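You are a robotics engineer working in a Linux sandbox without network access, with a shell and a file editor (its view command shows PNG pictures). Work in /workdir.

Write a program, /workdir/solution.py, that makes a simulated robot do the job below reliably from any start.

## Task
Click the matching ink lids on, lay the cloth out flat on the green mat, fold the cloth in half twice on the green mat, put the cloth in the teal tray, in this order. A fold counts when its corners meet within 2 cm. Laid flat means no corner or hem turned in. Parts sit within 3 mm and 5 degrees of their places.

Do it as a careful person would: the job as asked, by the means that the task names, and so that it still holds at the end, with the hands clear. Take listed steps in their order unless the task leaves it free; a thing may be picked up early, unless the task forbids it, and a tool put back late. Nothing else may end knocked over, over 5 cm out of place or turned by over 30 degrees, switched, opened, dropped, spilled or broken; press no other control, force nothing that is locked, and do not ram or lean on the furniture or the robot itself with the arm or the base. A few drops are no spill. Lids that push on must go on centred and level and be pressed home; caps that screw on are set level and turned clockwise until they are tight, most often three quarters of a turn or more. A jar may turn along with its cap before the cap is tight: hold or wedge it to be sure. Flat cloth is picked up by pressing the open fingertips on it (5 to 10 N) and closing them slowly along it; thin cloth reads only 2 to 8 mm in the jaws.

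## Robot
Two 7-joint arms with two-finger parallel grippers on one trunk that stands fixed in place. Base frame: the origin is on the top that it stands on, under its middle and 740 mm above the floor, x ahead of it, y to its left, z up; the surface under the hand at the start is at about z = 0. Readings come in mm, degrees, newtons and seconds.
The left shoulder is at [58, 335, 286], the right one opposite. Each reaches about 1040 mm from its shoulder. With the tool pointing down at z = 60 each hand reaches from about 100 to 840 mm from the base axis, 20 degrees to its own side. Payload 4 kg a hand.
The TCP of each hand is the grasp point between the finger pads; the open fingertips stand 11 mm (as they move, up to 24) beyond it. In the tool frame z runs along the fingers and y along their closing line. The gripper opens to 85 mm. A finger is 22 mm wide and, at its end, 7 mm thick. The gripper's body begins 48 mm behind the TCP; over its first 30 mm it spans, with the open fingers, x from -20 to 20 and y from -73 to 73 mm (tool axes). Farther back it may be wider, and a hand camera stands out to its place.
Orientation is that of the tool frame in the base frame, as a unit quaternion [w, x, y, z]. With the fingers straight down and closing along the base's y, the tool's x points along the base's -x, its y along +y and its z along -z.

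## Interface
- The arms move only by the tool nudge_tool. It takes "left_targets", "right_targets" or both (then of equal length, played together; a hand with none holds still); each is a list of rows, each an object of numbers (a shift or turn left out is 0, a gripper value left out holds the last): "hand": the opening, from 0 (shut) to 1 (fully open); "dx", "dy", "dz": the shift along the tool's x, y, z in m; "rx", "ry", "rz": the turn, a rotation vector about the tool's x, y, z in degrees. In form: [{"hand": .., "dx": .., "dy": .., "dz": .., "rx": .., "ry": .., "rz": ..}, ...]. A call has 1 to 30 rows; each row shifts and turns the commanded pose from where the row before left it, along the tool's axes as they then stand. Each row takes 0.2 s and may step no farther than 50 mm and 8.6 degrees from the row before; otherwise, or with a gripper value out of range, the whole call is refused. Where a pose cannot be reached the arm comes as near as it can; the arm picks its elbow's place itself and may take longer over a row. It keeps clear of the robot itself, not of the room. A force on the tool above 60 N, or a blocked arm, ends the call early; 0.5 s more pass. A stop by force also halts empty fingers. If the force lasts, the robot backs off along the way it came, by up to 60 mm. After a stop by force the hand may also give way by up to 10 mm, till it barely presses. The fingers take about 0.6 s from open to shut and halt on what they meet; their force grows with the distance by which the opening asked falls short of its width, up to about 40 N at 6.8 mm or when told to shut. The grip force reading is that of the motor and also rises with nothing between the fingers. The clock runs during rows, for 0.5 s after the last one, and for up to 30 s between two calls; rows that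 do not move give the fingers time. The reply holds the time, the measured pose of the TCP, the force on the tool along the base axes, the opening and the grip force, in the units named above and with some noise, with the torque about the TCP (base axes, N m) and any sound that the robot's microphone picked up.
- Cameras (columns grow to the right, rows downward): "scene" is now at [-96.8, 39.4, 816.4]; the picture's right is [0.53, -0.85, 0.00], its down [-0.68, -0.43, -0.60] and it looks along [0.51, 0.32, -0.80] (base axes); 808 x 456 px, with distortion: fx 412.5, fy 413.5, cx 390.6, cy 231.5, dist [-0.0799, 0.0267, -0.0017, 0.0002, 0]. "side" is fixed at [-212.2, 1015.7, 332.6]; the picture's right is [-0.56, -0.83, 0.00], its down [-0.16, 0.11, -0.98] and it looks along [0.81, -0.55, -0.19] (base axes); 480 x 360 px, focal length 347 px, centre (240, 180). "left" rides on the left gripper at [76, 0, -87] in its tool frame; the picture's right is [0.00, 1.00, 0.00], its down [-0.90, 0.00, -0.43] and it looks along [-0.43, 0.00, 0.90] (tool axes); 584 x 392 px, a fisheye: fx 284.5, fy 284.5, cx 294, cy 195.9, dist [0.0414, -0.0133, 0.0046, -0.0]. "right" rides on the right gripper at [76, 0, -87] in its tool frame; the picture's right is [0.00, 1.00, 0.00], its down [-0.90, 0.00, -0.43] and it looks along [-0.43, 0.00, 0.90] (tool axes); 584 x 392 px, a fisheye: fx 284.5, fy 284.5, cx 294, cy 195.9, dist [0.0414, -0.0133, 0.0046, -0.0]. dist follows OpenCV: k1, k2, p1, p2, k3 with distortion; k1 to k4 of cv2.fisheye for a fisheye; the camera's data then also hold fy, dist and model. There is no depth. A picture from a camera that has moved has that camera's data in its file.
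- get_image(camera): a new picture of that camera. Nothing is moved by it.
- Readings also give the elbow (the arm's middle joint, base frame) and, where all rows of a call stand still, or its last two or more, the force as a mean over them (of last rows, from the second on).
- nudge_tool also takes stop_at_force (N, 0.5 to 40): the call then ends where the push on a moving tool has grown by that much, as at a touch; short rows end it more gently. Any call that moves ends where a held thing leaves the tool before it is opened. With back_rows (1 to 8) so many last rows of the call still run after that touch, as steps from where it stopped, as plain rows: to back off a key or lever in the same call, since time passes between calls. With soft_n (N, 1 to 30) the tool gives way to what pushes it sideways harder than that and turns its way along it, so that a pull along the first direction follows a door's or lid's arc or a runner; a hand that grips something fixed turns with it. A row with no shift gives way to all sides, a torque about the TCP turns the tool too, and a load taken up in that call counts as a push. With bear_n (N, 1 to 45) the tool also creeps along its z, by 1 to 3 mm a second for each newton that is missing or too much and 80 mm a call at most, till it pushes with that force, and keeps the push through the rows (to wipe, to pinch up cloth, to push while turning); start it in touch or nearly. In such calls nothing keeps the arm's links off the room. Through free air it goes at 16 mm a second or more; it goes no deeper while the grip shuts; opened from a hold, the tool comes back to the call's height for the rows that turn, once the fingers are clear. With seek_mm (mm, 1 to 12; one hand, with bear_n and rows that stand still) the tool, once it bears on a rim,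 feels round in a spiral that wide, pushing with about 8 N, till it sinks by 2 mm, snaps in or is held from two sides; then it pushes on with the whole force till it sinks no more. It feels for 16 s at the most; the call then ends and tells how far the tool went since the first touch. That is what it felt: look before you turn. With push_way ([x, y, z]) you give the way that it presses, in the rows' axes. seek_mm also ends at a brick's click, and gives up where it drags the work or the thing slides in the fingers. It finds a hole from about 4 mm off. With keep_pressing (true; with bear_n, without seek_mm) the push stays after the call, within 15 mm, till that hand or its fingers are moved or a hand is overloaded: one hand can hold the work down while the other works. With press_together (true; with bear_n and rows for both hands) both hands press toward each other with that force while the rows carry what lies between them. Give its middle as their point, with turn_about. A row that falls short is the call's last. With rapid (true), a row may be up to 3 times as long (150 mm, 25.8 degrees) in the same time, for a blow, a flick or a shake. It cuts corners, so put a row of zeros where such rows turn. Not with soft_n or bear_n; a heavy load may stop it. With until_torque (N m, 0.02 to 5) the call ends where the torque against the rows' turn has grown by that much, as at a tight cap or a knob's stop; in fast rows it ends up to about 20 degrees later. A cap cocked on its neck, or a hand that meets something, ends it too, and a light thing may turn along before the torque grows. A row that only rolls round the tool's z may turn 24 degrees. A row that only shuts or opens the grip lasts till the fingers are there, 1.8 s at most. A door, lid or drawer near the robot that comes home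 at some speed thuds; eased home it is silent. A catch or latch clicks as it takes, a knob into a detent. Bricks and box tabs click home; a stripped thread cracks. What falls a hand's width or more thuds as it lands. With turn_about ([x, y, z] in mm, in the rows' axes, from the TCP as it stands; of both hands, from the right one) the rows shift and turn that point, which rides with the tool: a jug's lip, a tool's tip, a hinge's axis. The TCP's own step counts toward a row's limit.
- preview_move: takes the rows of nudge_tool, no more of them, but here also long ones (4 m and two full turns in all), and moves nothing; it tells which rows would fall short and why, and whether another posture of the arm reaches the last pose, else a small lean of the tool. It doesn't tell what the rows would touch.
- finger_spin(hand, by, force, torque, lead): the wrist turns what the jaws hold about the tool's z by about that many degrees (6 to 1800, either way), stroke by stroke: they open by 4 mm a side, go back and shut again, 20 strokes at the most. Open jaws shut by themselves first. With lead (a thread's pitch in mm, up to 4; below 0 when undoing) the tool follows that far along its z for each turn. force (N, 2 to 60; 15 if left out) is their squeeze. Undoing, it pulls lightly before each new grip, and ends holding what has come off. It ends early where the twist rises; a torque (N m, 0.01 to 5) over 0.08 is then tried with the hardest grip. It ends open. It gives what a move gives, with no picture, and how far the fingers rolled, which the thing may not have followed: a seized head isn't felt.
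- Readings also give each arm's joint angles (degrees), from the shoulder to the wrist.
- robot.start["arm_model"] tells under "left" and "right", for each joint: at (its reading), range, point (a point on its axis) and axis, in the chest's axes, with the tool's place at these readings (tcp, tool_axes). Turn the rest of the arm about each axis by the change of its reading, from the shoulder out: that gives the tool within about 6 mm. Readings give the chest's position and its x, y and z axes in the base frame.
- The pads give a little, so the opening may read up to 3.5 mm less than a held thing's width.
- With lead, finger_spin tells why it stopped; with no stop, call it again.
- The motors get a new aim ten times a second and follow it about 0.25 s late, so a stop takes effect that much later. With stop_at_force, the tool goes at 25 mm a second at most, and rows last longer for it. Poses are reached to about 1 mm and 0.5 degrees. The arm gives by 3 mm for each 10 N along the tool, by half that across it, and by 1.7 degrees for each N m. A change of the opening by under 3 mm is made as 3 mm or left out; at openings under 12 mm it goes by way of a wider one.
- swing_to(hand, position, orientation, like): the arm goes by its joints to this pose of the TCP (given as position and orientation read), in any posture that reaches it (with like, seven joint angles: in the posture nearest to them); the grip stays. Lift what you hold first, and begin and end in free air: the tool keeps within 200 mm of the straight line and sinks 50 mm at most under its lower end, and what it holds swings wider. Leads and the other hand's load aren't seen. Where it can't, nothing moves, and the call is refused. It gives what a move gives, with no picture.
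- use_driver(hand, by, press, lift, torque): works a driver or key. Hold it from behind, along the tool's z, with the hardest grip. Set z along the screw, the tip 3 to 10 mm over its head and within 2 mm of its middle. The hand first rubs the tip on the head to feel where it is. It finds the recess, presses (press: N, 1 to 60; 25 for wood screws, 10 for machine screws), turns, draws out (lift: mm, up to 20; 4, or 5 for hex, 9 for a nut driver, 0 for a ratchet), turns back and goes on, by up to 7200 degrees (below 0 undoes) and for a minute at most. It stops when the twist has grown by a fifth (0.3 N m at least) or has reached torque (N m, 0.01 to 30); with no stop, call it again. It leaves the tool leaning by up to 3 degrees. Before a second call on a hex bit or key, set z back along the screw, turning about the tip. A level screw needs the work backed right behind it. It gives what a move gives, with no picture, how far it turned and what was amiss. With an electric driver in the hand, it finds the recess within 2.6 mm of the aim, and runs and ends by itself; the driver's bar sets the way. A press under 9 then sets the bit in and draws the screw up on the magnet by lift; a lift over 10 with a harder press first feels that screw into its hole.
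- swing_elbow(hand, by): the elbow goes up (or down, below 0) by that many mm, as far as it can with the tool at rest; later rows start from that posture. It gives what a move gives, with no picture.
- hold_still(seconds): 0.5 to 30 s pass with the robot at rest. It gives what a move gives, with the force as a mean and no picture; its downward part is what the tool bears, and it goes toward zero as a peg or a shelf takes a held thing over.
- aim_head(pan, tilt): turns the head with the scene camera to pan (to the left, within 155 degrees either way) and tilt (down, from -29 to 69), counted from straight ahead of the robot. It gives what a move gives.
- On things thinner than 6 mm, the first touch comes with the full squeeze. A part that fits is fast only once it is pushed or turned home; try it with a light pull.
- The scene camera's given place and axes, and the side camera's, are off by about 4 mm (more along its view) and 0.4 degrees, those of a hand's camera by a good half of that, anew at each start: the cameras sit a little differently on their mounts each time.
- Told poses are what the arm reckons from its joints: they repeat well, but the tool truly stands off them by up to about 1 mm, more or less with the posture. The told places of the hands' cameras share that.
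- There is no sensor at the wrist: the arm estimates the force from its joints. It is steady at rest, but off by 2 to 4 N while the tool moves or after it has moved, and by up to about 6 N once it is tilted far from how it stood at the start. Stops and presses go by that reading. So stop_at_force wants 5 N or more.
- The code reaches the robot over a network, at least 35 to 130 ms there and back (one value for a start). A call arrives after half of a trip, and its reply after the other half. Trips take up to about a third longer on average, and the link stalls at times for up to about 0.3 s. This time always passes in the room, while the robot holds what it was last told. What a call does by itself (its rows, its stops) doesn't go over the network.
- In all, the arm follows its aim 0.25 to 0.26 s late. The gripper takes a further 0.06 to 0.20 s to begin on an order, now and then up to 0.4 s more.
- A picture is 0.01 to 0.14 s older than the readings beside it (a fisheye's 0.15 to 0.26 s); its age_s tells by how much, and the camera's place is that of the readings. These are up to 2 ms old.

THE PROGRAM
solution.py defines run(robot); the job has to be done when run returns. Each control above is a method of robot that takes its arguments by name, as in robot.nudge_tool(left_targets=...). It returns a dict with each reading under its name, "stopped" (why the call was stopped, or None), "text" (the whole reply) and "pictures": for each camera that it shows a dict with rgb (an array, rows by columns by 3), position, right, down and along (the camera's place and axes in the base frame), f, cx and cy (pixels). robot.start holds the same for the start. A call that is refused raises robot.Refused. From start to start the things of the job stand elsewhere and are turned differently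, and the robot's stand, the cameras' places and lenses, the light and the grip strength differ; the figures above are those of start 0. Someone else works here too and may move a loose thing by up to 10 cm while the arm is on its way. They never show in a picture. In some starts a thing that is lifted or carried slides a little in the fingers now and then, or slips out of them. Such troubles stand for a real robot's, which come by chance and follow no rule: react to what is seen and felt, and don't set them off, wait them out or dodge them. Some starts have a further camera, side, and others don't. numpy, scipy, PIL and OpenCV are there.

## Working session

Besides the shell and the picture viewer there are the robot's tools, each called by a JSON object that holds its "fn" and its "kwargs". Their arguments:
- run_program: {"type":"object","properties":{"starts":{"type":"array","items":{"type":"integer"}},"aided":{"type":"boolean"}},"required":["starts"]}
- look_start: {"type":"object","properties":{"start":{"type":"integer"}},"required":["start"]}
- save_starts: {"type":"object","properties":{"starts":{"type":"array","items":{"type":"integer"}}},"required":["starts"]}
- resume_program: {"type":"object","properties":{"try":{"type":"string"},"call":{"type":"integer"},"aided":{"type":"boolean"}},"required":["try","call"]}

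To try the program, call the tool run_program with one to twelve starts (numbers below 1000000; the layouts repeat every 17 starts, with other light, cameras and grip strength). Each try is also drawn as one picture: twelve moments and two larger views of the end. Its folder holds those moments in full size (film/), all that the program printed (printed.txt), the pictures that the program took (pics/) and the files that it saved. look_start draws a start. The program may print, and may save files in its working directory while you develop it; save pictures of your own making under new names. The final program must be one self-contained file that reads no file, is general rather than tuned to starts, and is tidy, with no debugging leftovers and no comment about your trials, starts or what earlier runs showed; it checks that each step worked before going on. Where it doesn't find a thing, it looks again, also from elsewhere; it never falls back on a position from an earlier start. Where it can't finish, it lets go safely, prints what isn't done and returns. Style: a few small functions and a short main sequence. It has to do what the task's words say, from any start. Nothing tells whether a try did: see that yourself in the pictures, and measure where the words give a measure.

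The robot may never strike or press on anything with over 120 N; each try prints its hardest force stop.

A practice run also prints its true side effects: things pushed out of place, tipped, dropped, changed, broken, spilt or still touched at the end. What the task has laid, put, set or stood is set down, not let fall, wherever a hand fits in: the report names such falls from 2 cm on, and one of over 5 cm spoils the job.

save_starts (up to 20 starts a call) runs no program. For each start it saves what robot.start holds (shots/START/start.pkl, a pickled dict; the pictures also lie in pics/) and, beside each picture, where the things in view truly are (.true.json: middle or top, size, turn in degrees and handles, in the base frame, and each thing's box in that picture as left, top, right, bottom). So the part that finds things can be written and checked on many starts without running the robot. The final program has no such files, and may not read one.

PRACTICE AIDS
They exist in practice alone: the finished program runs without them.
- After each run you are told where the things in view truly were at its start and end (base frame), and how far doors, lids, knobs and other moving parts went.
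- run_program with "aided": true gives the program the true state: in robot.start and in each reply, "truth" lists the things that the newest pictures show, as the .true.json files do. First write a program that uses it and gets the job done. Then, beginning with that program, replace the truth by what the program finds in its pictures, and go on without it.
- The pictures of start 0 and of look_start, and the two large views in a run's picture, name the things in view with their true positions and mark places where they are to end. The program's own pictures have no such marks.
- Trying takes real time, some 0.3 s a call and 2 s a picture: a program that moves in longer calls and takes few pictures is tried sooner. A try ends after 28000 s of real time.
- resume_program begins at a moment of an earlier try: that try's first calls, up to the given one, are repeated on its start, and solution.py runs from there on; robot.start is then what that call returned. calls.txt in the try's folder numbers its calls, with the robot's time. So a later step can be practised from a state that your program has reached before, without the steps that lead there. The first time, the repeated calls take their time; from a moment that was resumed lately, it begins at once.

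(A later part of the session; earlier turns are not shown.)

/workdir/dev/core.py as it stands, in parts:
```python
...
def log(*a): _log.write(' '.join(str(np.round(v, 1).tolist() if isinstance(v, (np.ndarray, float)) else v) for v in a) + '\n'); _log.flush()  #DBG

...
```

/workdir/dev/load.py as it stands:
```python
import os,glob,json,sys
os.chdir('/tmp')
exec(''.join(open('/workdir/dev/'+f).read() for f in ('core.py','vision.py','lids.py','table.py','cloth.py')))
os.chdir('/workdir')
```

```bash
cd /workdir; awk '/STAGE PACKET/{c++} c==1' runs/128_start53/log.txt | grep -v -E "resync" | cut -c1-220 | head -75; cat dev/seq.py
```

```text
STAGE PACKET [[-12, -83, 8], [-14, -69, 19], [-14, -78, 3], [-15, -80, 5]] pairs [17.0, 3.0] all 18 open 0.3
[230] picture side [[691.0, 468.0, 8.0], [680.0, 476.0, 19.0], [686.0, 470.0, 3.0], [687.0, 468.0, 5.0]] 0.3 19.0
VERDICT beyond [4.8, 0.0] [15.399999618530273, 29.899999618530273]
VERDICT [158.0, 138.5] [158.4, 132.4, 153.3, 140.4] [0.4, -6.1, -4.7, 1.9] 4.6 -3.2 25.7 rumpled 0
[231] t=493.1 l n=7 p=[737.8, 634.3, 338.3, 44.8, 25.7, 0.4] F=[-1.4, -1.7, -0.4] w=85.1 gf=0.1 r n=7 p=[329.0, -199.9, 244.4, 19.8, 0.1, 0.3] F=[0.7, 1.1, 0.0] w=85.1 gf=0.0 ['stops so far: 1']
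[232] picture left [[691.0, 468.0, 8.0], [680.0, 476.0, 19.0], [686.0, 470.0, 3.0], [687.0, 468.0, 5.0]] 0.3 19.0
   green [828.3, 793.1] 47.3 [209.0, 227.7]
[233] t=494.8 l n=4 p=[727.9, 681.8, 338.9, 47.0, 23.6, 0.4] F=[1.6, -0.3, -1.0] w=85.1 gf=0.0 r n=4 p=[329.0, -199.9, 244.4, 19.8, 0.1, 0.3] F=[0.6, 1.1, 0.0] w=85.1 gf=0.1 ['stops so far: 1']
[234] picture left [[691.0, 468.0, 8.0], [680.0, 476.0, 19.0], [686.0, 470.0, 3.0], [687.0, 468.0, 5.0]] 0.3 19.0
   green [828.3, 794.6] 47.2 [208.5, 227.9]
[235] t=497.1 l n=7 p=[623.0, 526.5, 252.1, 44.9, 9.5, 0.3] F=[0.9, -0.9, -0.8] w=85.1 gf=0.0 r n=7 p=[329.0, -199.9, 244.4, 19.8, 0.1, 0.3] F=[0.6, 1.1, 0.0] w=85.1 gf=0.0 ['stops so far: 1']
[236] picture left [[691.0, 468.0, 8.0], [680.0, 476.0, 19.0], [686.0, 470.0, 3.0], [687.0, 468.0, 5.0]] 0.3 19.0
   cloth [43.0, 4.4] 26 True [[-13.5, -81.4], [119.1, -67.6], [105.3, 86.2], [-33.7, 74.6]]
[237] t=499.4 l n=7 p=[654.2, 667.0, 63.3, 7.6, -0.5, -5.1] F=[0.4, 0.6, -2.0] w=46.4 gf=0.1 ['stops so far: 1']
[238] t=501.2 l n=6 p=[654.1, 666.7, 37.0, 7.7, -0.5, -5.1] F=[-0.4, 1.2, -1.7] w=46.4 gf=0.0 ['stops so far: 1']
[239] t=502.4 l n=3 p=[654.7, 667.1, 26.1, 7.6, -0.3, -5.3] F=[0.1, -0.8, 5.5] w=46.7 gf=2.0 ['stops so far: 1']
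NOTE [0.1, -0.8, 5.5] [654.9, 667.1, 21.5, 7.8, 0.0, -5.0]
[240] t=504.6 l n=8 p=[656.8, 650.4, 28.5, 7.4, -0.2, -17.9] F=[0.1, -0.1, -0.1] w=3.2 gf=8.9 ['stops so far: 1']
[241] t=505.6 l n=2 p=[656.8, 650.4, 28.4, 7.4, -0.2, -17.9] F=[0.1, 0.1, -0.1] w=3.2 gf=9.1 ['stops so far: 1']
GRIP 3.2
[242] t=512.5 l n=30 p=[840.6, 798.8, 55.1, -59.7, -0.3, 38.1] F=[0.4, 0.0, -1.4] w=2.9 gf=7.1 ['stops so far: 1']
[243] t=513.7 l n=3 p=[883.2, 794.3, 36.3, -66.2, -6.3, 47.3] F=[-1.0, -2.1, -0.2] w=2.9 gf=7.3 ['stops so far: 1']
[244] t=515.0 l n=1 p=[883.6, 795.0, 37.4, -66.2, -6.1, 47.3] F=[1.2, -0.5, -1.3] w=19.6 gf=0.1 ['stops so far: 1']
[245] t=517.0 l n=7 p=[891.6, 797.8, 125.3, -66.2, -6.2, 47.2] F=[0.6, -1.7, -1.8] w=19.6 gf=0.0 ['stops so far: 1']
[246] t=521.3 l n=18 p=[749.8, 685.5, 270.5, 44.6, 23.5, 0.1] F=[-0.3, 0.4, 0.4] w=85.1 gf=0.1 r n=18 p=[329.0, -199.9, 244.4, 19.8, -0.1, 0.4] F=[0.6, 1.1, 0.3] w=85.1 gf=0.2 ['stops so far: 1']
[247] picture left [[742.0, 820.0, 11.0], [752.0, 823.0, 22.0], [738.0, 822.0, 5.0], [738.0, 821.0, 7.0]] 0.2 34.0
   cloth [341.0, 59.8] 26 True [[261.7, -3.5], [410.2, -14.1], [425.0, 125.9], [272.3, 134.4]]
STAGE TRAY [[273, 130, 11], [282, 125, 22], [272, 134, 5], [271, 134, 7]] pairs [15.0, 2.0] all 22 open 0.2
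[248] picture side [[742.0, 820.0, 11.0], [752.0, 823.0, 22.0], [738.0, 822.0, 5.0], [738.0, 821.0, 7.0]] 0.2 34.0
NOTE tray 11.1
NOTE size [1.6, 0.1]
[249] t=523.1 l n=4 p=[737.4, 635.3, 340.0, 44.6, 25.7, 0.2] F=[0.0, 1.5, -0.2] w=85.1 gf=0.2 r n=4 p=[328.9, -200.0, 244.4, 19.8, 0.1, 0.3] F=[0.5, 1.2, 0.3] w=85.1 gf=0.0 ['stops so far: 1']
[250] picture left [[742.0, 820.0, 11.0], [752.0, 823.0, 22.0], [738.0, 822.0, 5.0], [738.0, 821.0, 7.0]] 0.2 34.0
   green [827.9, 793.7] 47.2 [208.1, 227.7]
[251] t=524.7 l n=4 p=[726.1, 683.6, 339.8, 47.0, 23.9, 0.3] F=[-0.1, 1.5, -2.1] w=85.1 gf=0.1 r n=4 p=[329.0, -199.8, 244.4, 19.9, 0.1, 0.3] F=[0.6, 1.2, 0.2] w=85.1 gf=0.0 ['stops so far: 1']
[252] picture left [[742.0, 820.0, 11.0], [752.0, 823.0, 22.0], [738.0, 822.0, 5.0], [738.0, 821.0, 7.0]] 0.2 34.0
   green [828.2, 794.2] 47.1 [207.6, 227.2]
[253] t=526.5 l n=5 p=[751.4, 734.4, 238.9, 44.9, 23.9, 0.4] F=[0.8, 0.0, -1.1] w=85.1 gf=0.0 r n=5 p=[329.0, -199.9, 244.4, 19.9, 0.1, 0.3] F=[0.5, 1.1, 0.1] w=85.1 gf=0.1 ['stops so far: 1']
[254] picture left [[742.0, 820.0, 11.0], [752.0, 823.0, 22.0], [738.0, 822.0, 5.0], [738.0, 821.0, 7.0]] 0.2 34.0
   cloth [341.2, 58.8] 26 True [[263.6, -7.0], [407.8, -17.6], [425.9, 123.4], [271.0, 134.0]]
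[255] t=531.4 l n=20 p=[667.0, 674.8, 64.0, -93.9, -0.1, -5.5] F=[2.3, 0.9, 0.7] w=46.4 gf=0.0 ['stops so far: 1']
[256] t=533.3 l n=6 p=[669.7, 674.9, 36.8, -93.9, -0.1, -5.5] F=[-1.0, 1.3, -0.1] w=46.4 gf=0.0 ['stops so far: 1']
[257] t=534.5 l n=3 p=[672.7, 675.3, 25.0, -94.1, -0.1, -5.1] F=[0.2, -0.9, 4.8] w=46.7 gf=0.5 ['stops so far: 1']
NOTE [0.2, -0.9, 4.8] [671.5, 675.8, 21.5, -93.9, -0.0, -5.0]
[258] t=537.5 l n=8 p=[610.6, 665.3, 26.6, -93.9, -0.0, -18.4] F=[0.2, 0.2, -0.1] w=0.0 gf=24.0 ['stops so far: 1']
[259] t=538.6 l n=2 p=[610.9, 664.9, 26.9, -94.0, 0.0, -18.6] F=[1.3, 1.1, -0.5] w=0.0 gf=24.1 ['stops so far: 1']
GRIP 0.0
[260] t=539.9 l n=1 p=[610.9, 664.8, 29.2, -94.0, -0.1, -18.5] F=[0.5, 1.2, 2.3] w=19.6 gf=0.1 ['stops so far: 1']
[261] t=541.9 l n=7 p=[604.0, 656.7, 116.3, -94.0, 0.0, -18.6] F=[-0.6, 0.7, -2.8] w=19.9 gf=0.0 ['stops so far: 1']
[262] t=546.6 l n=20 p=[483.2, 617.8, 282.6, 44.6, 9.9, 0.3] F=[0.9, 0.8, -1.5] w=84.7 gf=0.0 r n=20 p=[329.0, -199.9, 244.4, 19.8, -0.1, 0.4] F=[0.4, 1.4, 0.1] w=85.1 gf=0.0 ['stops so far: 1']
[263] picture left [[742.0, 820.0, 11.0], [752.0, 823.0, 22.0], [738.0, 822.0, 5.0], [738.0, 821.0, 7.0]] 0.2 34.0
[264] t=548.6 l n=6 p=[595.5, 493.8, 279.9, 44.7, 9.8, 0.3] F=[0.4, 0.9, -1.1] w=84.7 gf=0.1 r n=6 p=[329.0, -200.0, 244.4, 19.8, 0.1, 0.3] F=[0.4, 1.3, 0.2] w=85.1 gf=0.1 ['stops so far: 1']
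[265] picture left [[742.0, 820.0, 11.0], [752.0, 823.0, 22.0], [738.0, 822.0, 5.0], [738.0, 821.0, 7.0]] 0.2 34.0
[266] t=551.4 l n=10 p=[474.0, 190.4, 280.9, 44.7, 9.9, 0.3] F=[-0.6, 0.3, 0.0] w=84.7 gf=0.1 r n=10 p=[328.9, -199.9, 244.4, 19.8, 0.1, 0.3] F=[0.5, 1.3, 0.1] w=85.1 gf=0.0 ['stops so far: 1']
[267] picture left [[742.0, 820.0, 11.0], [752.0, 823.0, 22.0], [738.0, 822.0, 5.0], [738.0, 821.0, 7.0]] 0.2 34.0
[268] t=554.1 l n=9 p=[752.7, 324.1, 276.9, 44.8, 11.7, 0.1] F=[0.1, 0.3, -2.1] w=84.7 gf=0.1 r n=9 p=[329.0, -199.9, 244.4, 19.8, 0.1, 0.3] F=[0.4, 1.4, 0.1] w=85.1 gf=0.2 ['stops so far: 1']
[269] picture left [[742.0, 820.0, 11.0], [752.0, 823.0, 22.0], [738.0, 822.0, 5.0], [738.0, 821.0, 7.0]] 0.2 34.0
[270] ELBOW left [-32.5, -40.9, 69.6] [-32.5, 2.8, 72.4] [-34.7, -30.8, 73.3] [10.8, 54.3, 28.3, 28.5, -14.9, 91.2, -41.5]  0.22, 0.02] right_grip_width: 85.1 right_finger_force: 0.0 right_joint angles: [54.1, 2.7, 30.4,
[271] t=559.1 l n=14 p=[312.1, 70.1, 284.7, 44.8, 9.9, 0.3] F=[1.9, -0.4, -2.1] w=84.7 gf=0.1 r n=14 p=[328.9, -199.9, 244.4, 19.8, 0.1, 0.3] F=[0.4, 1.4, 0.3] w=85.1 gf=0.1 ['stops so far: 1']
[272] picture left [[742.0, 820.0, 11.0], [752.0, 823.0, 22.0], [738.0, 822.0, 5.0], [738.0, 821.0, 7.0]] 0.2 34.0
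[273] t=563.8 l n=19 p=[753.9, 649.2, 267.4, 44.8, 21.7, 0.4] F=[-0.4, 0.6, -0.3] w=84.7 gf=0.0 r n=19 p=[329.0, -199.9, 244.4, 19.8, 0.1, 0.3] F=[0.4, 1.4, 0.1] w=85.1 gf=0.1 ['stops so far: 1']
[274] picture left [[742.0, 820.0, 11.0], [752.0, 823.0, 22.0], [738.0, 822.0, 5.0], [738.0, 821.0, 7.0]] 0.2 34.0
   cloth [341.6, 59.7] 26 True [[264.1, -7.4], [411.5, -12.7], [426.4, 127.3], [272.6, 134.7]]
STAGE TRAY [[273, 130, 11], [282, 125, 22], [272, 134, 5], [271, 134, 7]] pairs [15.0, 2.0] all 22 open 0.2
[275] picture side [[742.0, 820.0, 11.0], [752.0, 823.0, 22.0], [738.0, 822.0, 5.0], [738.0, 821.0, 7.0]] 0.2 34.0
NOTE tray 13.3
NOTE size [4.2, 1.3]
[276] t=565.6 l n=4 p=[737.2, 634.4, 339.1, 44.8, 25.6, 0.3] F=[-0.4, 0.1, -2.2] w=84.7 gf=0.1 r n=4 p=[328.9, -200.0, 244.4, 19.8, -0.1, 0.4] F=[0.5, 1.1, 0.2] w=85.1 gf=0.0 ['stops so far: 1']
[277] picture left [[742.0, 820.0, 11.0], [752.0, 823.0, 22.0], [738.0, 822.0, 5.0], [738.0, 821.0, 7.0]] 0.2 34.0
   green [828.0, 793.2] 47.3 [208.1, 227.7]
[278] t=567.2 l n=4 p=[726.0, 682.4, 339.8, 47.1, 23.8, 0.2] F=[0.1, -0.5, -0.5] w=84.7 gf=0.0 r n=4 p=[329.0, -199.8, 244.4, 19.9, 0.1, 0.3] F=[0.4, 1.3, 0.1] w=85.1 gf=0.1 ['stops so far: 1']
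[279] picture left [[742.0, 820.0, 11.0], [752.0, 823.0, 22.0], [738.0, 822.0, 5.0], [738.0, 821.0, 7.0]] 0.2 34.0
   green [828.3, 793.5] 47.2 [207.7, 227.6]
[280] t=569.0 l n=5 p=[752.0, 734.0, 240.9, 44.7, 23.7, 0.2] F=[0.1, -1.0, -1.5] w=84.7 gf=0.0 r n=5 p=[329.0, -199.9, 244.4, 19.8, 0.1, 0.3] F=[0.5, 1.3, 0.2] w=85.1 gf=0.0 ['stops so far: 1']
[281] picture left [[742.0, 820.0, 11.0], [752.0, 823.0, 22.0], [738.0, 822.0, 5.0], [738.0, 821.0, 7.0]] 0.2 34.0
# python3 dev/seq.py RUN_N lo hi [size] : the looks at the cloth, drawn in the mat's axes (a up, b left)
import sys,glob,re,pickle
exec(open('/workdir/dev/load.py').read())
tiles=[]; S=int(sys.argv[4]) if len(sys.argv)>4 else 300
d='runs/%s_start%s'%tuple(sys.argv[1].split('_')); last=None; mat=None; note=''
for l in open(d+'/log.txt'):
    m=re.match(r'\[(\d+)\] picture left',l)
    if m: last=int(m.group(1))
    if l.startswith('   green'):
        g=re.findall(r'\[.*?\]',l); sz=eval(g[1])
        if max(sz)>300: mat=Frame(eval(g[0]),float(l.split(']')[1].split()[0]),sz)
    if l.startswith(('PASS','GRIP','SLIDE','BRUSH','PEEK shaken','RUB')): note+=re.sub(r'np.float64\(.*?\)|\.0|[ ,()]','',l.strip())[:16].replace('GRIP','g').replace('PEEKshaken','T').replace('PASS','P')+' '
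    if l.startswith('   cloth') and ' True ' in l:
        if int(sys.argv[2])<=last<=int(sys.argv[3]):
            mid=eval(re.findall(r'\[.*?\]',l)[0])
            pic,truth,rd=pickle.load(open(f'{d}/look{last:03d}_left.pkl','rb'))
            gr=460/S; v=View(pic,mat.at(*mid),330,4,gr); n=v.rgb.shape[0]
            im=np.clip(v.rgb,0,255).astype(np.uint8)
            if 'cloth' in truth:
                for i,p in enumerate(np.array(truth['cloth']['own_corners'],float)):
                    q=((v.drawn(p[:2],p[2])-v.origin)/gr).astype(int); cv2.circle(im,tuple(map(int,q)),3,[(255,0,0),(0,0,255),(255,0,255),(255,160,0)][i],-1)
            im=np.ascontiguousarray(im[::-1]); o=(n-S)//2
            im=cv2.warpAffine(im,cv2.getRotationMatrix2D((n/2,n/2),45,1),(n,n))[o:o+S,o:o+S].copy()
            cv2.putText(im,f'{last} {round(mid[0])},{round(mid[1])}',(3,14),0,0.45,(255,0,0),1); cv2.putText(im,note[-40:],(3,S-6),0,0.4,(255,0,0),1)
            tiles.append(im)
        note=''
n=1800//S
while len(tiles)%n: tiles.append(tiles[0]*0)
cv2.imwrite('/tmp/a.png',np.vstack([np.hstack(tiles[i:i+n]) for i in range(0,len(tiles),n)])[...,::-1])
```

```bash
cd /workdir; python3 - <<'E'
import cv2,numpy as np,pickle,glob
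t=[]
for s,n in ((53,247),(53,254),(60,None),(61,None),(50,None)):
    d=f'runs/128_start{s}'
    if n is None:
        L=open(d+'/log.txt').read().split('\n'); i=[i for i,l in enumerate(L) if l.startswith('STAGE TRAY')][0]
        n=int([l for l in L[:i] if 'picture left' in l][-1].split(']')[0][1:])
    t.append(pickle.load(open(f'{d}/look{n:03d}_left.pkl','rb'))[0]['rgb'])
t.append(t[0]*0)
cv2.imwrite('/tmp/a.png',np.vstack([np.hstack(t[:3]),np.hstack(t[3:])])[...,::-1])
E
grep -h -E "NOTE tray" runs/12[5-8]_*/log.txt | tr '\n' ' '; for d in runs/12[6-8]_*; do grep -B3 -m1 "STAGE TRAY" $d/log.txt | grep "   cloth" | sed "s|^|$d|"; grep "   green" $d/log.txt | tail -1; done 2>/dev/null | grep -A1 cloth | cut -c1-170
```

```text
NOTE tray -18.4 NOTE tray -3.5 NOTE tray -4.1 NOTE tray -13.6 NOTE tray -2.9 NOTE tray -0.8 NOTE tray -1.4 NOTE tray -3.9 NOTE tray 295.5 NOTE tray 295.8 NOTE tray 293.9 NOTE tray 294.4 NOTE tray 291.9 NOTE tray 292.1 NOTE tray 292.8 NOTE tray 292.1 NOTE tray -5.4 NOTE tray 291.7 NOTE tray 290.5 NOTE tray 289.7 NOTE tray 290.8 NOTE tray 11.1 NOTE tray 13.3 NOTE tray 13.4 NOTE tray 14.4 NOTE tray 291.8 NOTE tray 290.3 NOTE tray 290.4 NOTE tray 291.4 NOTE tray -3.0 NOTE tray -0.9 NOTE tray 286.6 NOTE tray 285.8 NOTE tray 285.5 NOTE tray 286.5 runs/127_start35   cloth [336.6, 4.6] 26 True [[267.8, -69.7], [407.8, -69.7], [400.4, 84.1], [264.7, 77.8]]
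   green [901.7, 733.7] 45.0 [205.1, 223.4]
--
runs/127_start38   cloth [305.7, 21.6] 26 True [[257.8, -68.3], [390.5, -36.3], [356.5, 111.4], [226.9, 86.7]]
   green [874.1, 757.0] 42.1 [207.3, 225.1]
runs/127_start39   cloth [309.7, 1.9] 26 True [[268.6, -89.5], [401.2, -50.3], [355.6, 95.0], [219.9, 48.3]]
   green [886.7, 736.7] 45.0 [210.7, 227.7]
runs/127_start40   cloth [331.8, 0.2] 26 True [[274.2, -86.6], [413.1, -64.4], [390.9, 87.3], [253.0, 66.1]]
   green [894.2, 734.9] 47.8 [207.0, 225.4]
runs/127_start41   cloth [306.2, -1.7] 25 True [[264.4, -88.7], [398.0, -54.8], [349.2, 89.5], [215.6, 42.8]]
   green [882.7, 737.7] 45.0 [206.5, 224.9]
runs/127_start42   cloth [315.0, 0.7] 25 True [[277.7, -88.0], [407.1, -45.5], [354.1, 94.5], [225.8, 44.6]]
   green [892.1, 746.4] 45.6 [205.0, 222.5]
--
runs/127_start45   cloth [319.8, 26.7] 26 True [[276.4, -62.5], [409.0, -25.4], [365.5, 119.9], [234.0, 83.9]]
   green [842.0, 725.1] 44.3 [206.2, 226.3]
runs/127_start46   cloth [306.3, 18.1] 26 True [[269.3, -78.0], [397.7, -30.2], [348.9, 111.9], [220.6, 72.6]]
   green [877.5, 751.8] 47.9 [205.3, 224.2]
--
runs/128_start48   cloth [7.2, 34.2] 27 True [[-69.8, -34.4], [81.9, -38.7], [89.5, 99.2], [-71.7, 106.7]]
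   green [784.3, 782.1] 42.9 [207.3, 227.8]
runs/128_start49   cloth [6.9, 42.2] 26 True [[-70.5, -23.0], [83.3, -28.3], [87.5, 109.6], [-67.3, 113.8]]
   green [846.6, 719.6] 46.8 [209.2, 229.4]
runs/128_start50   cloth [335.3, 20.7] 27 True [[268.6, -60.8], [408.6, -52.3], [401.2, 103.6], [259.1, 90.9]]
   green [851.1, 774.3] 44.5 [205.3, 223.1]
--
runs/128_start52   cloth [18.2, 32.4] 25 True [[-53.9, -39.2], [94.6, -32.9], [93.5, 101.8], [-63.4, 95.5]]
   green [898.2, 731.2] 45.0 [200.8, 219.2]
runs/128_start53   cloth [341.0, 59.8] 26 True [[261.7, -3.5], [410.2, -14.1], [425.0, 125.9], [272.3, 134.4]]
   green [828.2, 794.0] 47.2 [206.9, 227.5]
runs/128_start55   cloth [12.1, 30.4] 26 True [[-64.8, -36.6], [85.8, -38.8], [91.1, 98.1], [-66.9, 99.1]]
   green [875.0, 753.4] 41.6 [205.5, 224.4]
--
runs/128_start60   cloth [300.1, 2.5] 25 True [[261.4, -89.3], [389.8, -45.8], [339.9, 95.3], [215.8, 51.8]]
   green [883.2, 735.2] 45.0 [205.1, 223.4]
runs/128_start61   cloth [306.8, 0.2] 25 True [[261.4, -87.8], [393.9, -55.0], [353.6, 91.4], [218.9, 52.2]]
   green [880.7, 733.7] 45.0 [202.2, 222.0]
runs/128_start62   cloth [17.3, 41.6] 24 True [[-57.3, -24.3], [92.3, -25.4], [94.4, 106.1], [-58.4, 108.3]]
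   green [839.7, 728.7] 45.0 [203.6, 223.4]
```

View /tmp/a.png

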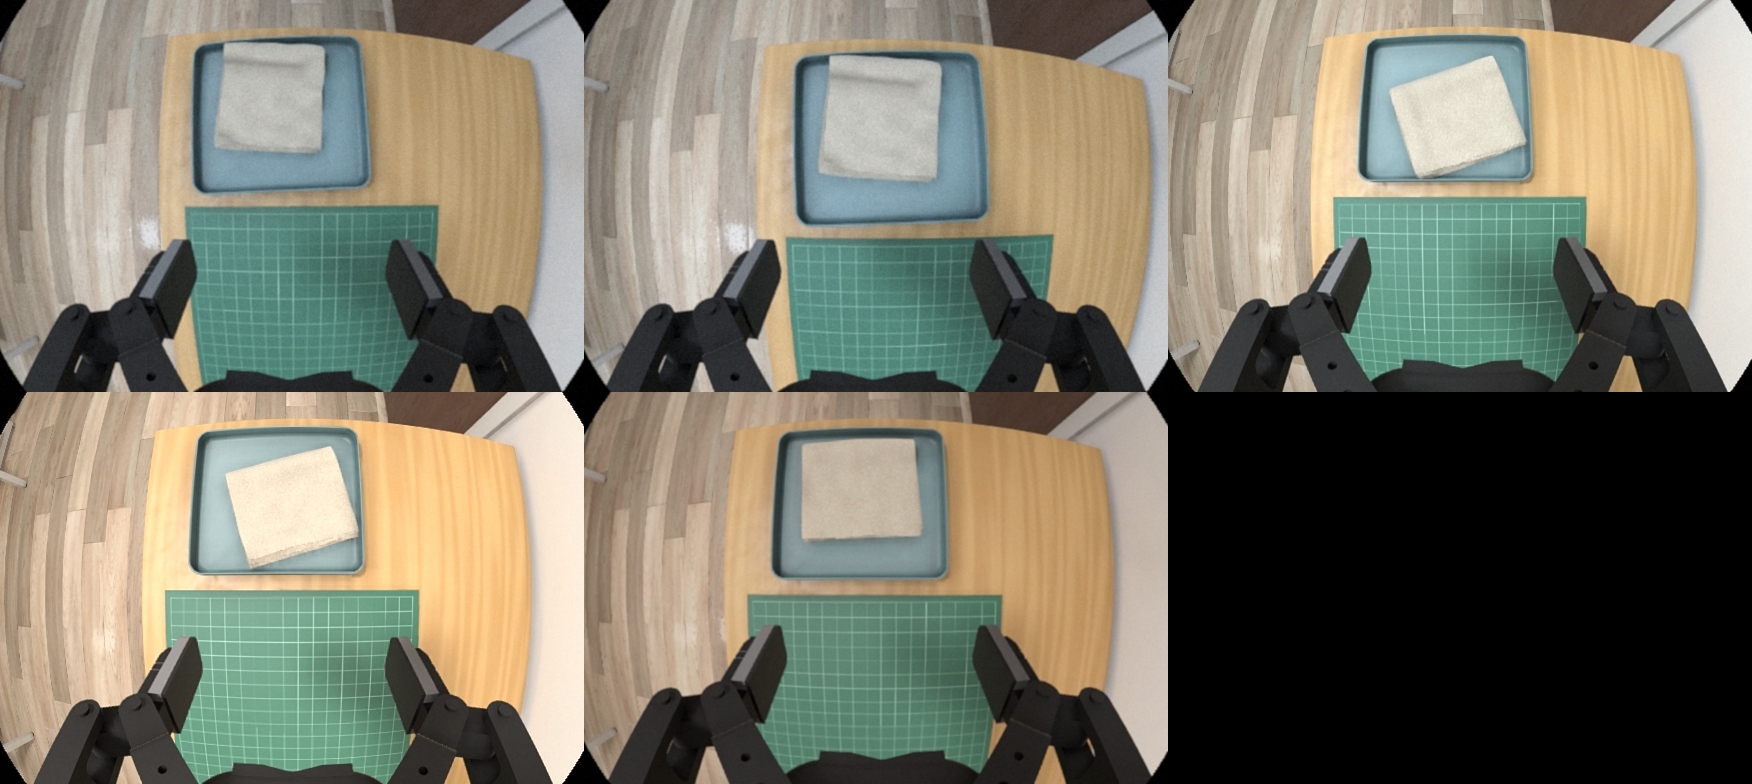

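```bash
cd /workdir; python3 dev/seq.py 128_47 0 999 300; sed -n 1,418p dev/cloth.py
```

```text
# ---------------------------------------------------------------- looking round

CAMERA = (76, 0, -87)                        # a hand's camera, in the tool frame
PARKED = pose((330, -200), 220, 20)          # where the right hand waits
CLOTH = np.array([277., 316.])               # the cloth's sides, mm


def look_down(arms, xy, yaw, height):
    """A picture from the left hand's camera that has xy in the middle of its clear part."""
    for tilt in range(10, 60, 2):
        eye = np.r_[xy - height * np.tan(np.radians(tilt - 9.5)) * way(yaw), height]
        p = np.r_[eye - attitude(yaw, tilt).apply(CAMERA), yaw, tilt, 0]
        if reaches(L, p):
            break
    arms.raise_elbows()
    arms.insist(*[{L: (p, 85), R: (PARKED, 85)}] * 3)
    return arms.look(L)


def find_green(arms, name, near, z, sides):
    """Look for the mat or the tray near a place, then beside it, and measure it from above."""
    for aside in (0, 120, -120):
        far = look_down(arms, near + way(135) * aside, 45, 450)
        for picture in (far, None):
            rough = green_thing(picture or arms.look('scene'), near, z, sides)
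            close = rough and green_thing(look_down(arms, rough.middle, rough.yaw, 450), rough.middle, z, sides)
            if close:
                return close
    raise Trouble(f'the {name} cannot be found')


def find_cloth(arms, mat, near, height=470, z=4):
    """Look for the cloth near a place, then elsewhere, till it is seen whole."""
    for xy in (near, mat.middle, mat.at(-300, -130), mat.at(0, -230), mat.at(-500, -100), mat.at(280, 0)):
        for _ in range(2):
            view = View(look_down(arms, xy, mat.yaw, height), xy, 300, z, 1.5)
            mask = cloth_mask(view, mat)
            if mask is None:
                break
            cloth = Cloth(view, mask)
            log('   cloth', mat.own(cloth.middle), f'{100 * cloth.area / CLOTH.prod():.0f}', cloth.whole, mat.own(cloth.corners()))  #DBG
            if cloth.whole and gap(cloth.middle, xy) < 120:
                return cloth
            xy, height = cloth.middle, 500
    raise Trouble('the cloth cannot be found')


# ---------------------------------------------------------------- the block of ink pads

def find_block(arms, near):
    for aside in (0, 60, -60):
        ink = ink_things(look_down(arms, near + aside * way(135), 45, 400), LID_ON_PAD[1][1])
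        if not ink:
            arms.go(L, pose((400, 560), 300, 45))
            ink = ink_things(arms.look('scene'), LID_ON_PAD[1][1])
        if ink:
            log('   block', ink.middle, ink.yaw)  #DBG
            return Frame(ink.middle, ink.yaw, BLOCK)
    raise Trouble('the block of ink pads cannot be found')


def move_block(arms, block, goal):
    """Take the block by its long sides and set it down with its middle at goal, turned as it was."""
    for _ in range(4):
        yaw = 20 + wrap(block.yaw - 20, 180)
        tilt = min(over(L, xy, 0, yaw)[4] for xy in (block.middle, goal))
        at = lambda xy, z, opening: (over(L, xy, z - sink(opening), yaw, tilt), opening)
        arms.go(L, at(block.middle, 70, 85))
        if arms.go(L, at(block.middle, 40, 85)) and arms.go(L, at(block.middle, 4, 85), step=5, stop_at_force=10):
            arms.go(L, at(block.middle, 3, 58), at(block.middle, 3, 58))
            arms.go(L, (arms.aim[L], 0))
            held = arms.aim[L]
            shift = np.r_[goal - block.middle, 0, 0, 0, 0]
            if abs(arms.opening(L) - BLOCK[1]) < 6:
                arms.go(L, held + [0, 0, 8, 0, 0, 0], held + shift + [0, 0, 8, 0, 0, 0], step=20)
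                arms.go(L, raised(arms.aim[L] - [0, 0, 11, 0, 0, 0], 0), step=2, stop_at_force=10)
        arms.go(L, (arms.aim[L], 85))
        arms.go(L, raised(arms.aim[L], 100))
        block = find_block(arms, goal)
        if gap(block.middle, goal) < 12:
            return block
    raise Trouble('the block of ink pads could not be moved')


def clear_mat(arms, mat, block, cloth):
    """If the block stands on the mat, set it beside it; returns where the block is then."""
    if mat.outside(rectangle(block.middle, block.yaw, *BLOCK)).min() > 5:
        return block
    spots = [mat.at(-mat.size[0] / 2 - a, b) for a in (125, 165) for b in (80, 110, 50)]
    return move_block(arms, block, max(spots, key=lambda xy: min(Frame(xy, block.yaw, BLOCK).outside(cloth.outline).min(), 50)))


# ---------------------------------------------------------------- handling cloth

PRESS = {L: 9, R: 14}                        # how far the fingertips are aimed into what they press on, mm
WALL = -325                                  # the hands stay to the left of this, in the mat's axes


def sink(opening):
    """How much higher the fingertips stand when open than when shut."""
    return 13 * (opening / 85) ** 2.4


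def over(hand, xy, z, yaw, tilt=0, roll=0):
    """The pose with the shut fingertips' lowest edge at xy, z, as near that tilt as the arm reaches."""
    poses = (pose(xy, z + 11 * abs(np.sin(np.radians(t))), yaw, t, roll) for t in sorted(range(-60, 75), key=lambda t: abs(t - tilt)))
    return next((p for p in poses if reaches(hand, p)), pose(xy, z, yaw, 30))


def turned_to(xy, z, turn, opening):
    """The pose of a tool so turned that has the lowest corner of its fingertips at xy, z."""
    low = np.abs(turn.as_matrix()[2, :2]) @ (11, opening / 2 + 6)
    yaw, pitch, roll = turn.as_euler('ZYX', degrees=True)
    return pose(xy, z + low - sink(opening), yaw, -pitch, wrap(roll - 180))


def leaning(xy, z, yaw):
    """The goal with the left fingertips at xy, z, the tool leaning away from the shoulder as far as the reach asks."""
    axis = np.r_[way(outward(L, xy) - 90), 0]
    for lean in range(80):
        p = turned_to(xy, z, Rotation.from_rotvec(axis * lean, degrees=True) * attitude(yaw, 0), 0)
        if np.linalg.norm(wrist(L, p)) <= REACH[1]:
            break
    return {L: p}


def held(hand, xy, z, bar, splay=0, lean=0, opening=0):
    """The goal with the fingertips' lowest corner at xy, z: tilted along the bar, then leant about it as the reach asks."""
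    for angle in sorted(range(-70, 70), key=lambda angle: abs(angle - lean)) + [lean]:
        turn = Rotation.from_rotvec(np.r_[way(bar), 0] * -angle, degrees=True) * attitude(bar, splay)
        p = turned_to(xy, z, turn, opening)
        if reaches(hand, p):
            break
    return p, opening


class Grip:
    """The fingertips of one hand on the cloth: where they meet, with which yaw and tilt, and from which opening."""

    def __init__(self, hand, xy, yaw, tilt=0, opening=50, floor=2):
        self.hand, self.xy, self.yaw, self.opening, self.floor = hand, xy, yaw, opening, floor
        self.tilt = over(hand, xy, floor - 15, yaw, tilt)[4]
        self.press = np.interp(gap(xy, SHOULDER[hand][:2]), (450, 750), (6, PRESS[hand]))

    def at(self, z, opening=0, shift=0, roll=0):
        """The goal that has the fingertips so high above the floor, and shifted so far."""
        return over(self.hand, self.xy + shift, self.floor + z - sink(opening), self.yaw, self.tilt, roll), opening

    def closing(self, share, z=None):
        """The goal with this share of the opening left, pressing unless a height is given."""
        return self.at(z or -self.press, share * self.opening if share > 0.25 else 0)


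def pinch(arms, grips):
    """Press the open fingertips on the cloth and close them along it; true if all hands hold cloth."""
    at = lambda share, z=None: {g.hand: g.closing(share, z) for g in grips}
    if arms.halted(at(1, 110), at(1, 50)) or arms.halted(at(1, 25), at(1, 8), at(1, -2), at(1), step=26):
        return False
    log('NOTE', [arms.reading[g.hand + '_force'] for g in grips])  #DBG
    arms.insist(*map(at, np.linspace(0.9, 0.2, 8)))
    arms.squeeze(*at(0))
    log('GRIP', [(arms.opening(g.hand), g.tilt) for g in grips])  #DBG
    return holds_cloth(arms, grips)


def holds_cloth(arms, grips):
    return all(1 < arms.opening(g.hand) < 20 for g in grips)


def unpinch(arms, grips):
    """Undo a pinch: press down, open the fingertips along the cloth and lift them."""
    stages = [{g.hand: g.closing(share) for g in grips} for share in np.linspace(0.3, 1, 8)]
    if not arms.halted({g.hand: g.closing(0) for g in grips}, step=15):
        arms.insist(stages[0])
        arms.move(*stages[1:])
    let_go(arms, [g.hand for g in grips], grips[0].opening)


def let_go(arms, hands, opening):
    arms.insist({hand: (arms.aim[hand], opening) for hand in hands})
    arms.insist({hand: raised(arms.aim[hand], 130) for hand in hands}, step=30)


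def drag(arms, mat, strokes):
    """Slide the cloth under the shut fingertips, held as upright as the reach allows; each stroke is a start and a shift."""
    def at(share, z):
        places = {hand: start + share * shift for hand, (start, shift) in strokes.items()}
        return {hand: (over(hand, xy, z + 2 * (mat.outside(xy) < 5) - (hand == R), outward(hand, xy)), 0) for hand, xy in places.items()}

    if not (arms.halted(at(0, 110), at(0, 45)) or arms.halted(at(0, 8), at(0, -1.5), step=20)):
        arms.move(*(at(share, -1.5) for share in (0.25, 0.5, 0.75, 1)), step=10)
        log('NOTE drag', [(arms.reading[hand + '_force'][2], arms.aim[hand][4].round()) for hand in strokes])  #DBG
    arms.insist({hand: raised(arms.aim[hand], 80) for hand in strokes})


# ---------------------------------------------------------------- laying the cloth out

def off_block(xy, yaw, block):
    """The place nearest xy at which the open fingers don't touch the block."""
    while block.outside(rectangle(xy, yaw, 22, 66)).min() < 6:
        xy = xy + 2 * unit(xy - block.at(np.clip(block.own(xy)[0], -80, 80), 0))
    return xy


def facing(cloth, mat, ends):
    """The way that a side of the cloth faces, as the nearest of the mat's own axes."""
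    out = way(heading(ends[1] - ends[0]) + 90)
    a, b = mat.axes @ out * np.sign(out @ (np.mean(ends, 0) - cloth.middle))
    return np.array([np.sign(a), 0] if abs(a) > abs(b) else [0, np.sign(b)])


def clear_grip(mat, block, hand, xy, yaw, tilt):
    """A grip near xy that keeps the fingers off the block, the hand's body above it, and the wrist off the wall."""
    a, b = mat.own(off_block(xy, yaw, block))
    xy = mat.at(a, max(b, WALL))
    tilt = min(tilt, max(0, int(a + 600) // 6)) if hand == R else tilt
    yaw = outward(hand, xy) + np.clip(wrap(yaw - outward(hand, xy)), -125, 125)
    for turn in np.linspace(0, wrap(outward(hand, xy) - yaw), 20):
        grip = Grip(hand, xy, yaw + turn, tilt, P['opening'], 2 * (mat.outside(xy) < 0))
        p = grip.at(0)[0]
        if reaches(hand, p) and mat.own((wrist(hand, p) + SHOULDER[hand])[:2])[1] > WALL - 1 and grip.tilt < 46:
            break
    return grip


def spread(arms, mat, block, ends, out, span, finish=None):
    """Take the cloth at the ends of a side, let it hang and draw it out flat the way that side faces.

    A side that runs along the mat is drawn across the mat; one that runs across it, along the free table beside it.
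    """
    along = np.abs(out[::-1])
    ends = dict(zip((R, L), sorted(ends, key=lambda xy: mat.own(xy) @ (along + (0, 0.3)))))
    turn = wrap(heading(ends[L] - ends[R]) - heading(along @ mat.axes))
    lane = np.clip(mat.own(rectangle(block.middle, block.yaw, *BLOCK))[:, 1].min() - 175, -180, -140)
    finish = finish or {(0, 1): (span / 2 - 145, 165), (0, -1): (span / 2 - 145, -190), (-1, 0): (-520, lane), (1, 0): (-230, lane)}[tuple(out)]
    place = lambda hand, back, span: mat.at(*(finish - back * out + (1 if hand == L else -1) * span / 2 * along))
    yaws = {R: mat.yaw + 18 * (out[1] > 0), L: mat.yaw + 45 * along[1]}
    tilts = {hand: over(hand, place(hand, 0, span), -10, yaws[hand], 15 * along[0])[4] for hand in yaws}
    grips = [clear_grip(mat, block, hand, xy, (yaws[L] if hand == L else mat.yaw) + turn, min(tilts[hand], P['tilt'])) for hand, xy in ends.items()]
    hang = lambda back, z, span: {hand: over(hand, place(hand, back, span), z, yaws[hand], tilts[hand]) for hand in yaws}
    if not pinch(arms, grips):
        let_go(arms, yaws, 50)
        return False
    slack = min(max(gap(*ends.values()), 170), span)
    apart = (slack - gap(*ends.values())) / 2 * unit(ends[L] - ends[R])
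    arms.move({g.hand: g.at(130, 0, apart if g.hand == L else -apart) for g in grips}, step=35)
    if not holds_cloth(arms, grips):
        log('NOTE lost at first lift')  #DBG
        arms.insist({g.hand: g.at(15) for g in grips}, step=25)
        let_go(arms, yaws, 50)
        return False
    run_up = P['runup'] if out[1] > 0 else 320
    arms.insist(hang(200, 325, slack), hang(run_up, 325, slack), step=35)
    if not arms.move(hang(run_up, 325, span), step=4, stop_at_force=13):
        span = gap(arms.tip(L), arms.tip(R)) - 12
    log('SPAN', span)  #DBG
    peek(arms, 'hang')  #DBG
    arms.raise_elbows()
    arms.insist(hang(run_up - 20, 270, span), hang(run_up - 230, 55, span), hang(0, 12, span), step=30)
    unpinch(arms, [Grip(hand, place(hand, 0, span), yaws[hand], tilts[hand], P['release'], 2 * (out[1] > 0)) for hand in yaws])
    return True


def trail(arms, mat, block, cloth, tip, inset):
    """Lift the top layer by a tip and trail the cloth down the free table; what trails last is a true corner."""
    xy, yaw = cloth.within(tip, inset), mat.yaw - 60
    hang = lambda a, z: {L: over(L, mat.at(a, -190), z, yaw)}
    grip = clear_grip(mat, block, L, xy, yaw + wrap(heading(xy - tip) + 90 - yaw, 180), 0)
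    grip.opening = 40
    if not (pinch(arms, [grip]) and arms.insist({L: raised(arms.aim[L], 150)}, step=25) and holds_cloth(arms, [grip])):
        let_go(arms, [L], 50)
        return find_cloth(arms, mat, cloth.middle)
    arms.insist({L: raised(arms.aim[L], 250)}, hang(-20, 430), step=35)
    peek(arms, 'shaken')  #DBG
    arms.insist(hang(-400, 60), hang(-540, 12), step=35)
    unpinch(arms, [Grip(L, mat.at(-540, -190), yaw, 0, P['release'], 0)])
    return find_cloth(arms, mat, mat.at(-370, -190), 500)


def open_out(arms, mat, block, cloth):
    """Bring out the two ends of a hem, however the cloth is folded; returns the cloth and how to take it next.

    Trailed from a corner, the cloth ends in the opposite one; stretched between these two, it lies as a triangle.
    """
    extreme = lambda a, b: cloth.outline[(mat.own(cloth.outline) @ (a, b)).argmax()]
    for tries in range(8):
        tip = extreme(-1, -1) if mat.outside(cloth.middle) < 0 else extreme(0, 1) if tries % 4 == 3 else extreme(1, 0)
        cloth = trail(arms, mat, block, cloth, tip, P['insets'][tries % 3])
        log('NOTE rope', gap(extreme(-1, 0), extreme(1, 0)))  #DBG
        if mat.own(extreme(-1, 0))[0] < -500 and gap(extreme(-1, 0), extreme(1, 0)) > P['rope']:
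            spread(arms, mat, block, [cloth.within(extreme(a, 0), 22) for a in (-1, 1)], np.array([0, -1]), 380, (-370, -265))
            cloth = find_cloth(arms, mat, mat.at(-370, -200), 500)
            side = extreme(-1, 0), extreme(-0.35, 1)
            log('NOTE hem', gap(*side), cloth.area / CLOTH.prod() * 100)  #DBG
            if gap(*side) > 200 and cloth.area > 0.36 * CLOTH.prod():
                return cloth, ([cloth.within(end, 20) for end in side], np.array([-1, 0]), CLOTH[int(gap(*side) > 295)] - 42)
    return cloth, next_hold(cloth, mat, np.zeros(2))


def best_side(cloth, mat, last):
    """The side to take next: with square corners, in reach, and not the one that was just held."""
    corners = cloth.corners()

    def merit(ends):
        out = facing(cloth, mat, ends)
        reach = gap(ends, SHOULDER[R][:2]).min() < 935 and mat.own(ends)[:, 1].min() > WALL - 30
        worth = sum(map(cloth.squareness, ends)) + 0.15 * abs(out[1]) - 0.3 * (out @ last > 0) + 2 * reach
        log('   side', out, np.array([cloth.squareness(e) * 100 for e in ends]), gap(*ends), round(worth, 2))  #DBG
        return worth

    return max((corners[[i - 1, i]] for i in range(4)), key=merit)


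def flat_frame(cloth, mat):
    """The rectangle that the cloth would cover if its straight hems stayed where they are."""
    def misfit(p):
        outside = Frame(p[:2], p[2], size).outside(cloth.outline[::3])
        return np.sum(np.maximum(outside - 2, 0) / 3 - 1 / (1 + (outside / 4) ** 2))

    around = Frame.round(cloth.outline, mat.yaw)
    size = CLOTH if around.size[0] < 296 else CLOTH[::-1]
    fits = [optimize.minimize(misfit, np.r_[around.at(*(size - around.size) / 2 * sign), around.yaw], method='Powell')
            for sign in product((-1, 1), repeat=2)]
    best = min(fits, key=lambda fit: fit.fun).x
    return Frame(best[:2], best[2], size)


def flaws(cloth, frame):
    """Where the outline falls short of the flat cloth's: by how much, the place and the way out; worst first."""
    found = []
    for a, b in product((-1, 0, 1), repeat=2):
        if a or b:
            ideal, out = frame.at(*frame.size / 2 * (a, b)), unit(np.array([a, b]) @ frame.axes)
            edge = cloth.outline[gap(cloth.outline, ideal).argmin()]
            found.append(((ideal - edge) @ out - 3 * abs(a * b), edge, out))
    return sorted(found, key=lambda flaw: -flaw[0])


def lies_flat(cloth, frame):
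    """Whether the outline follows the flat cloth's all the way round."""
    log('   flat?', -frame.outside(cloth.outline).min(), frame.outside(cloth.outline).max())  #DBG
    outside = frame.outside(cloth.outline)
    return outside.min() > -9.5 and outside.max() < 15


def place_for(frame, mat):
    """Where on the mat the flat cloth belongs: at its near right corner, which both hands reach best."""
    return Frame(mat.at(*(frame.size - mat.size) / 2 + (22, 20)), mat.yaw, frame.size)


def in_place(cloth, mat):
    own = mat.own(cloth.corners())
    return mat.outside(cloth.outline).max() < -5 and np.sort(own[:, 0])[1] < -145


def slide(arms, mat, cloth, frame, b):
    """Pull the cloth by its left or right hem till its middle is at b; what is tucked under behind rolls out."""
    side = 1 if b > mat.own(frame.middle)[1] else -1
    goal = Frame(mat.at(mat.own(place_for(frame, mat).middle)[0], b), mat.yaw, frame.size)
    own, strokes = frame.own(cloth.outline), {}
    for hand, end in ((R, -1), (L, 1)):
        cornered = gap(own, frame.size / 2 * (end, side)).min() < 12
        a, hem = own[np.argmax(side * own[:, 1] - 3 * np.abs(end * own[:, 0] - frame.size[0] / 2 + (25 if cornered else 65)))]
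        start = frame.at(a, hem - side * 18)
        strokes[hand] = (start, goal.at(a, side * (frame.size[1] / 2 - 18)) - start)
    log('SLIDE', side, round(b), [(mat.own(s[0]).round().tolist(), (s[1] @ mat.axes.T).round().tolist()) for s in strokes.values()])  #DBG
    drag(arms, mat, strokes)


def brush(arms, corner, inward, far):
    """Stroke outwards over a corner, from so far within it, and press its tip down."""
    at = lambda far, z: (over(L, corner + far * inward, z, outward(L, corner)), 0)
    arms.go(L, raised(arms.aim[L], 70), at(far, 50))
    arms.go(L, *([at(far, 7), at(22, 6)] if far > 40 else [at(far, 28)]), at(9, 1), at(9, 50), step=14)


def smooth(arms, mat, cloth):
    """Slide the cloth off the mat and back on either side, so that the mat's edges turn out tucked hems."""
    patted = False
    for done in range(P['rounds'] + 2):
        if cloth.area < 0.62 * CLOTH.prod() or mat.outside(cloth.middle) > 0:
            break
        frame = flat_frame(cloth, mat)
        flat, b = lies_flat(cloth, frame), mat.own(frame.middle)[1]
        log('FLAWS', mat.own(frame.middle), frame.yaw - mat.yaw, frame.size, [(round(f[0]), frame.own(frame.middle + f[2]).round().astype(int).tolist()) for f in flaws(cloth, frame)])  #DBG
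        ready, beyond = flat and in_place(cloth, mat), (mat.size[1] - frame.size[1]) / 2 + 54
        if ready and patted:
            return cloth, True
        patted = ready
        if ready or (done == 4 and not flat):
            for corner in rectangle(frame.middle, frame.yaw, *frame.size):
                if ready or gap(cloth.outline, corner).min() > 14:
                    log('PAT' if ready else 'BRUSH', frame.own(corner))  #DBG
                    brush(arms, corner, unit(frame.middle - corner), 32 if ready else 65)
        elif flat or b > beyond - 25:
            slide(arms, mat, cloth, frame, mat.own(place_for(frame, mat).middle)[1])
        elif done < P['rounds'] - 1:
            slide(arms, mat, cloth, frame, beyond if b < -30 else -beyond)
        else:
            break
        cloth = find_cloth(arms, mat, mat.middle)
    return cloth, False


def tucked_across(cloth, frame):
    """Whether the near or the far hem is turned in, which no slide to the side mends; the cloth then needs a quarter turn."""
    return max(gap(cloth.outline, frame.at(a * frame.size[0] / 2, 0)).min() for a in (-1, 1)) > 18


def next_hold(cloth, mat, last):
    """The two places to pinch, the way that their side faces, and how far apart they will be when it is taut."""
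    if cloth.area < 0.42 * CLOTH.prod():
        side = cloth.horns()
        return [cloth.within(end, 22) for end in side], facing(cloth, mat, side), P['span1']
    side = best_side(cloth, mat, last)
    out = facing(cloth, mat, side)
```

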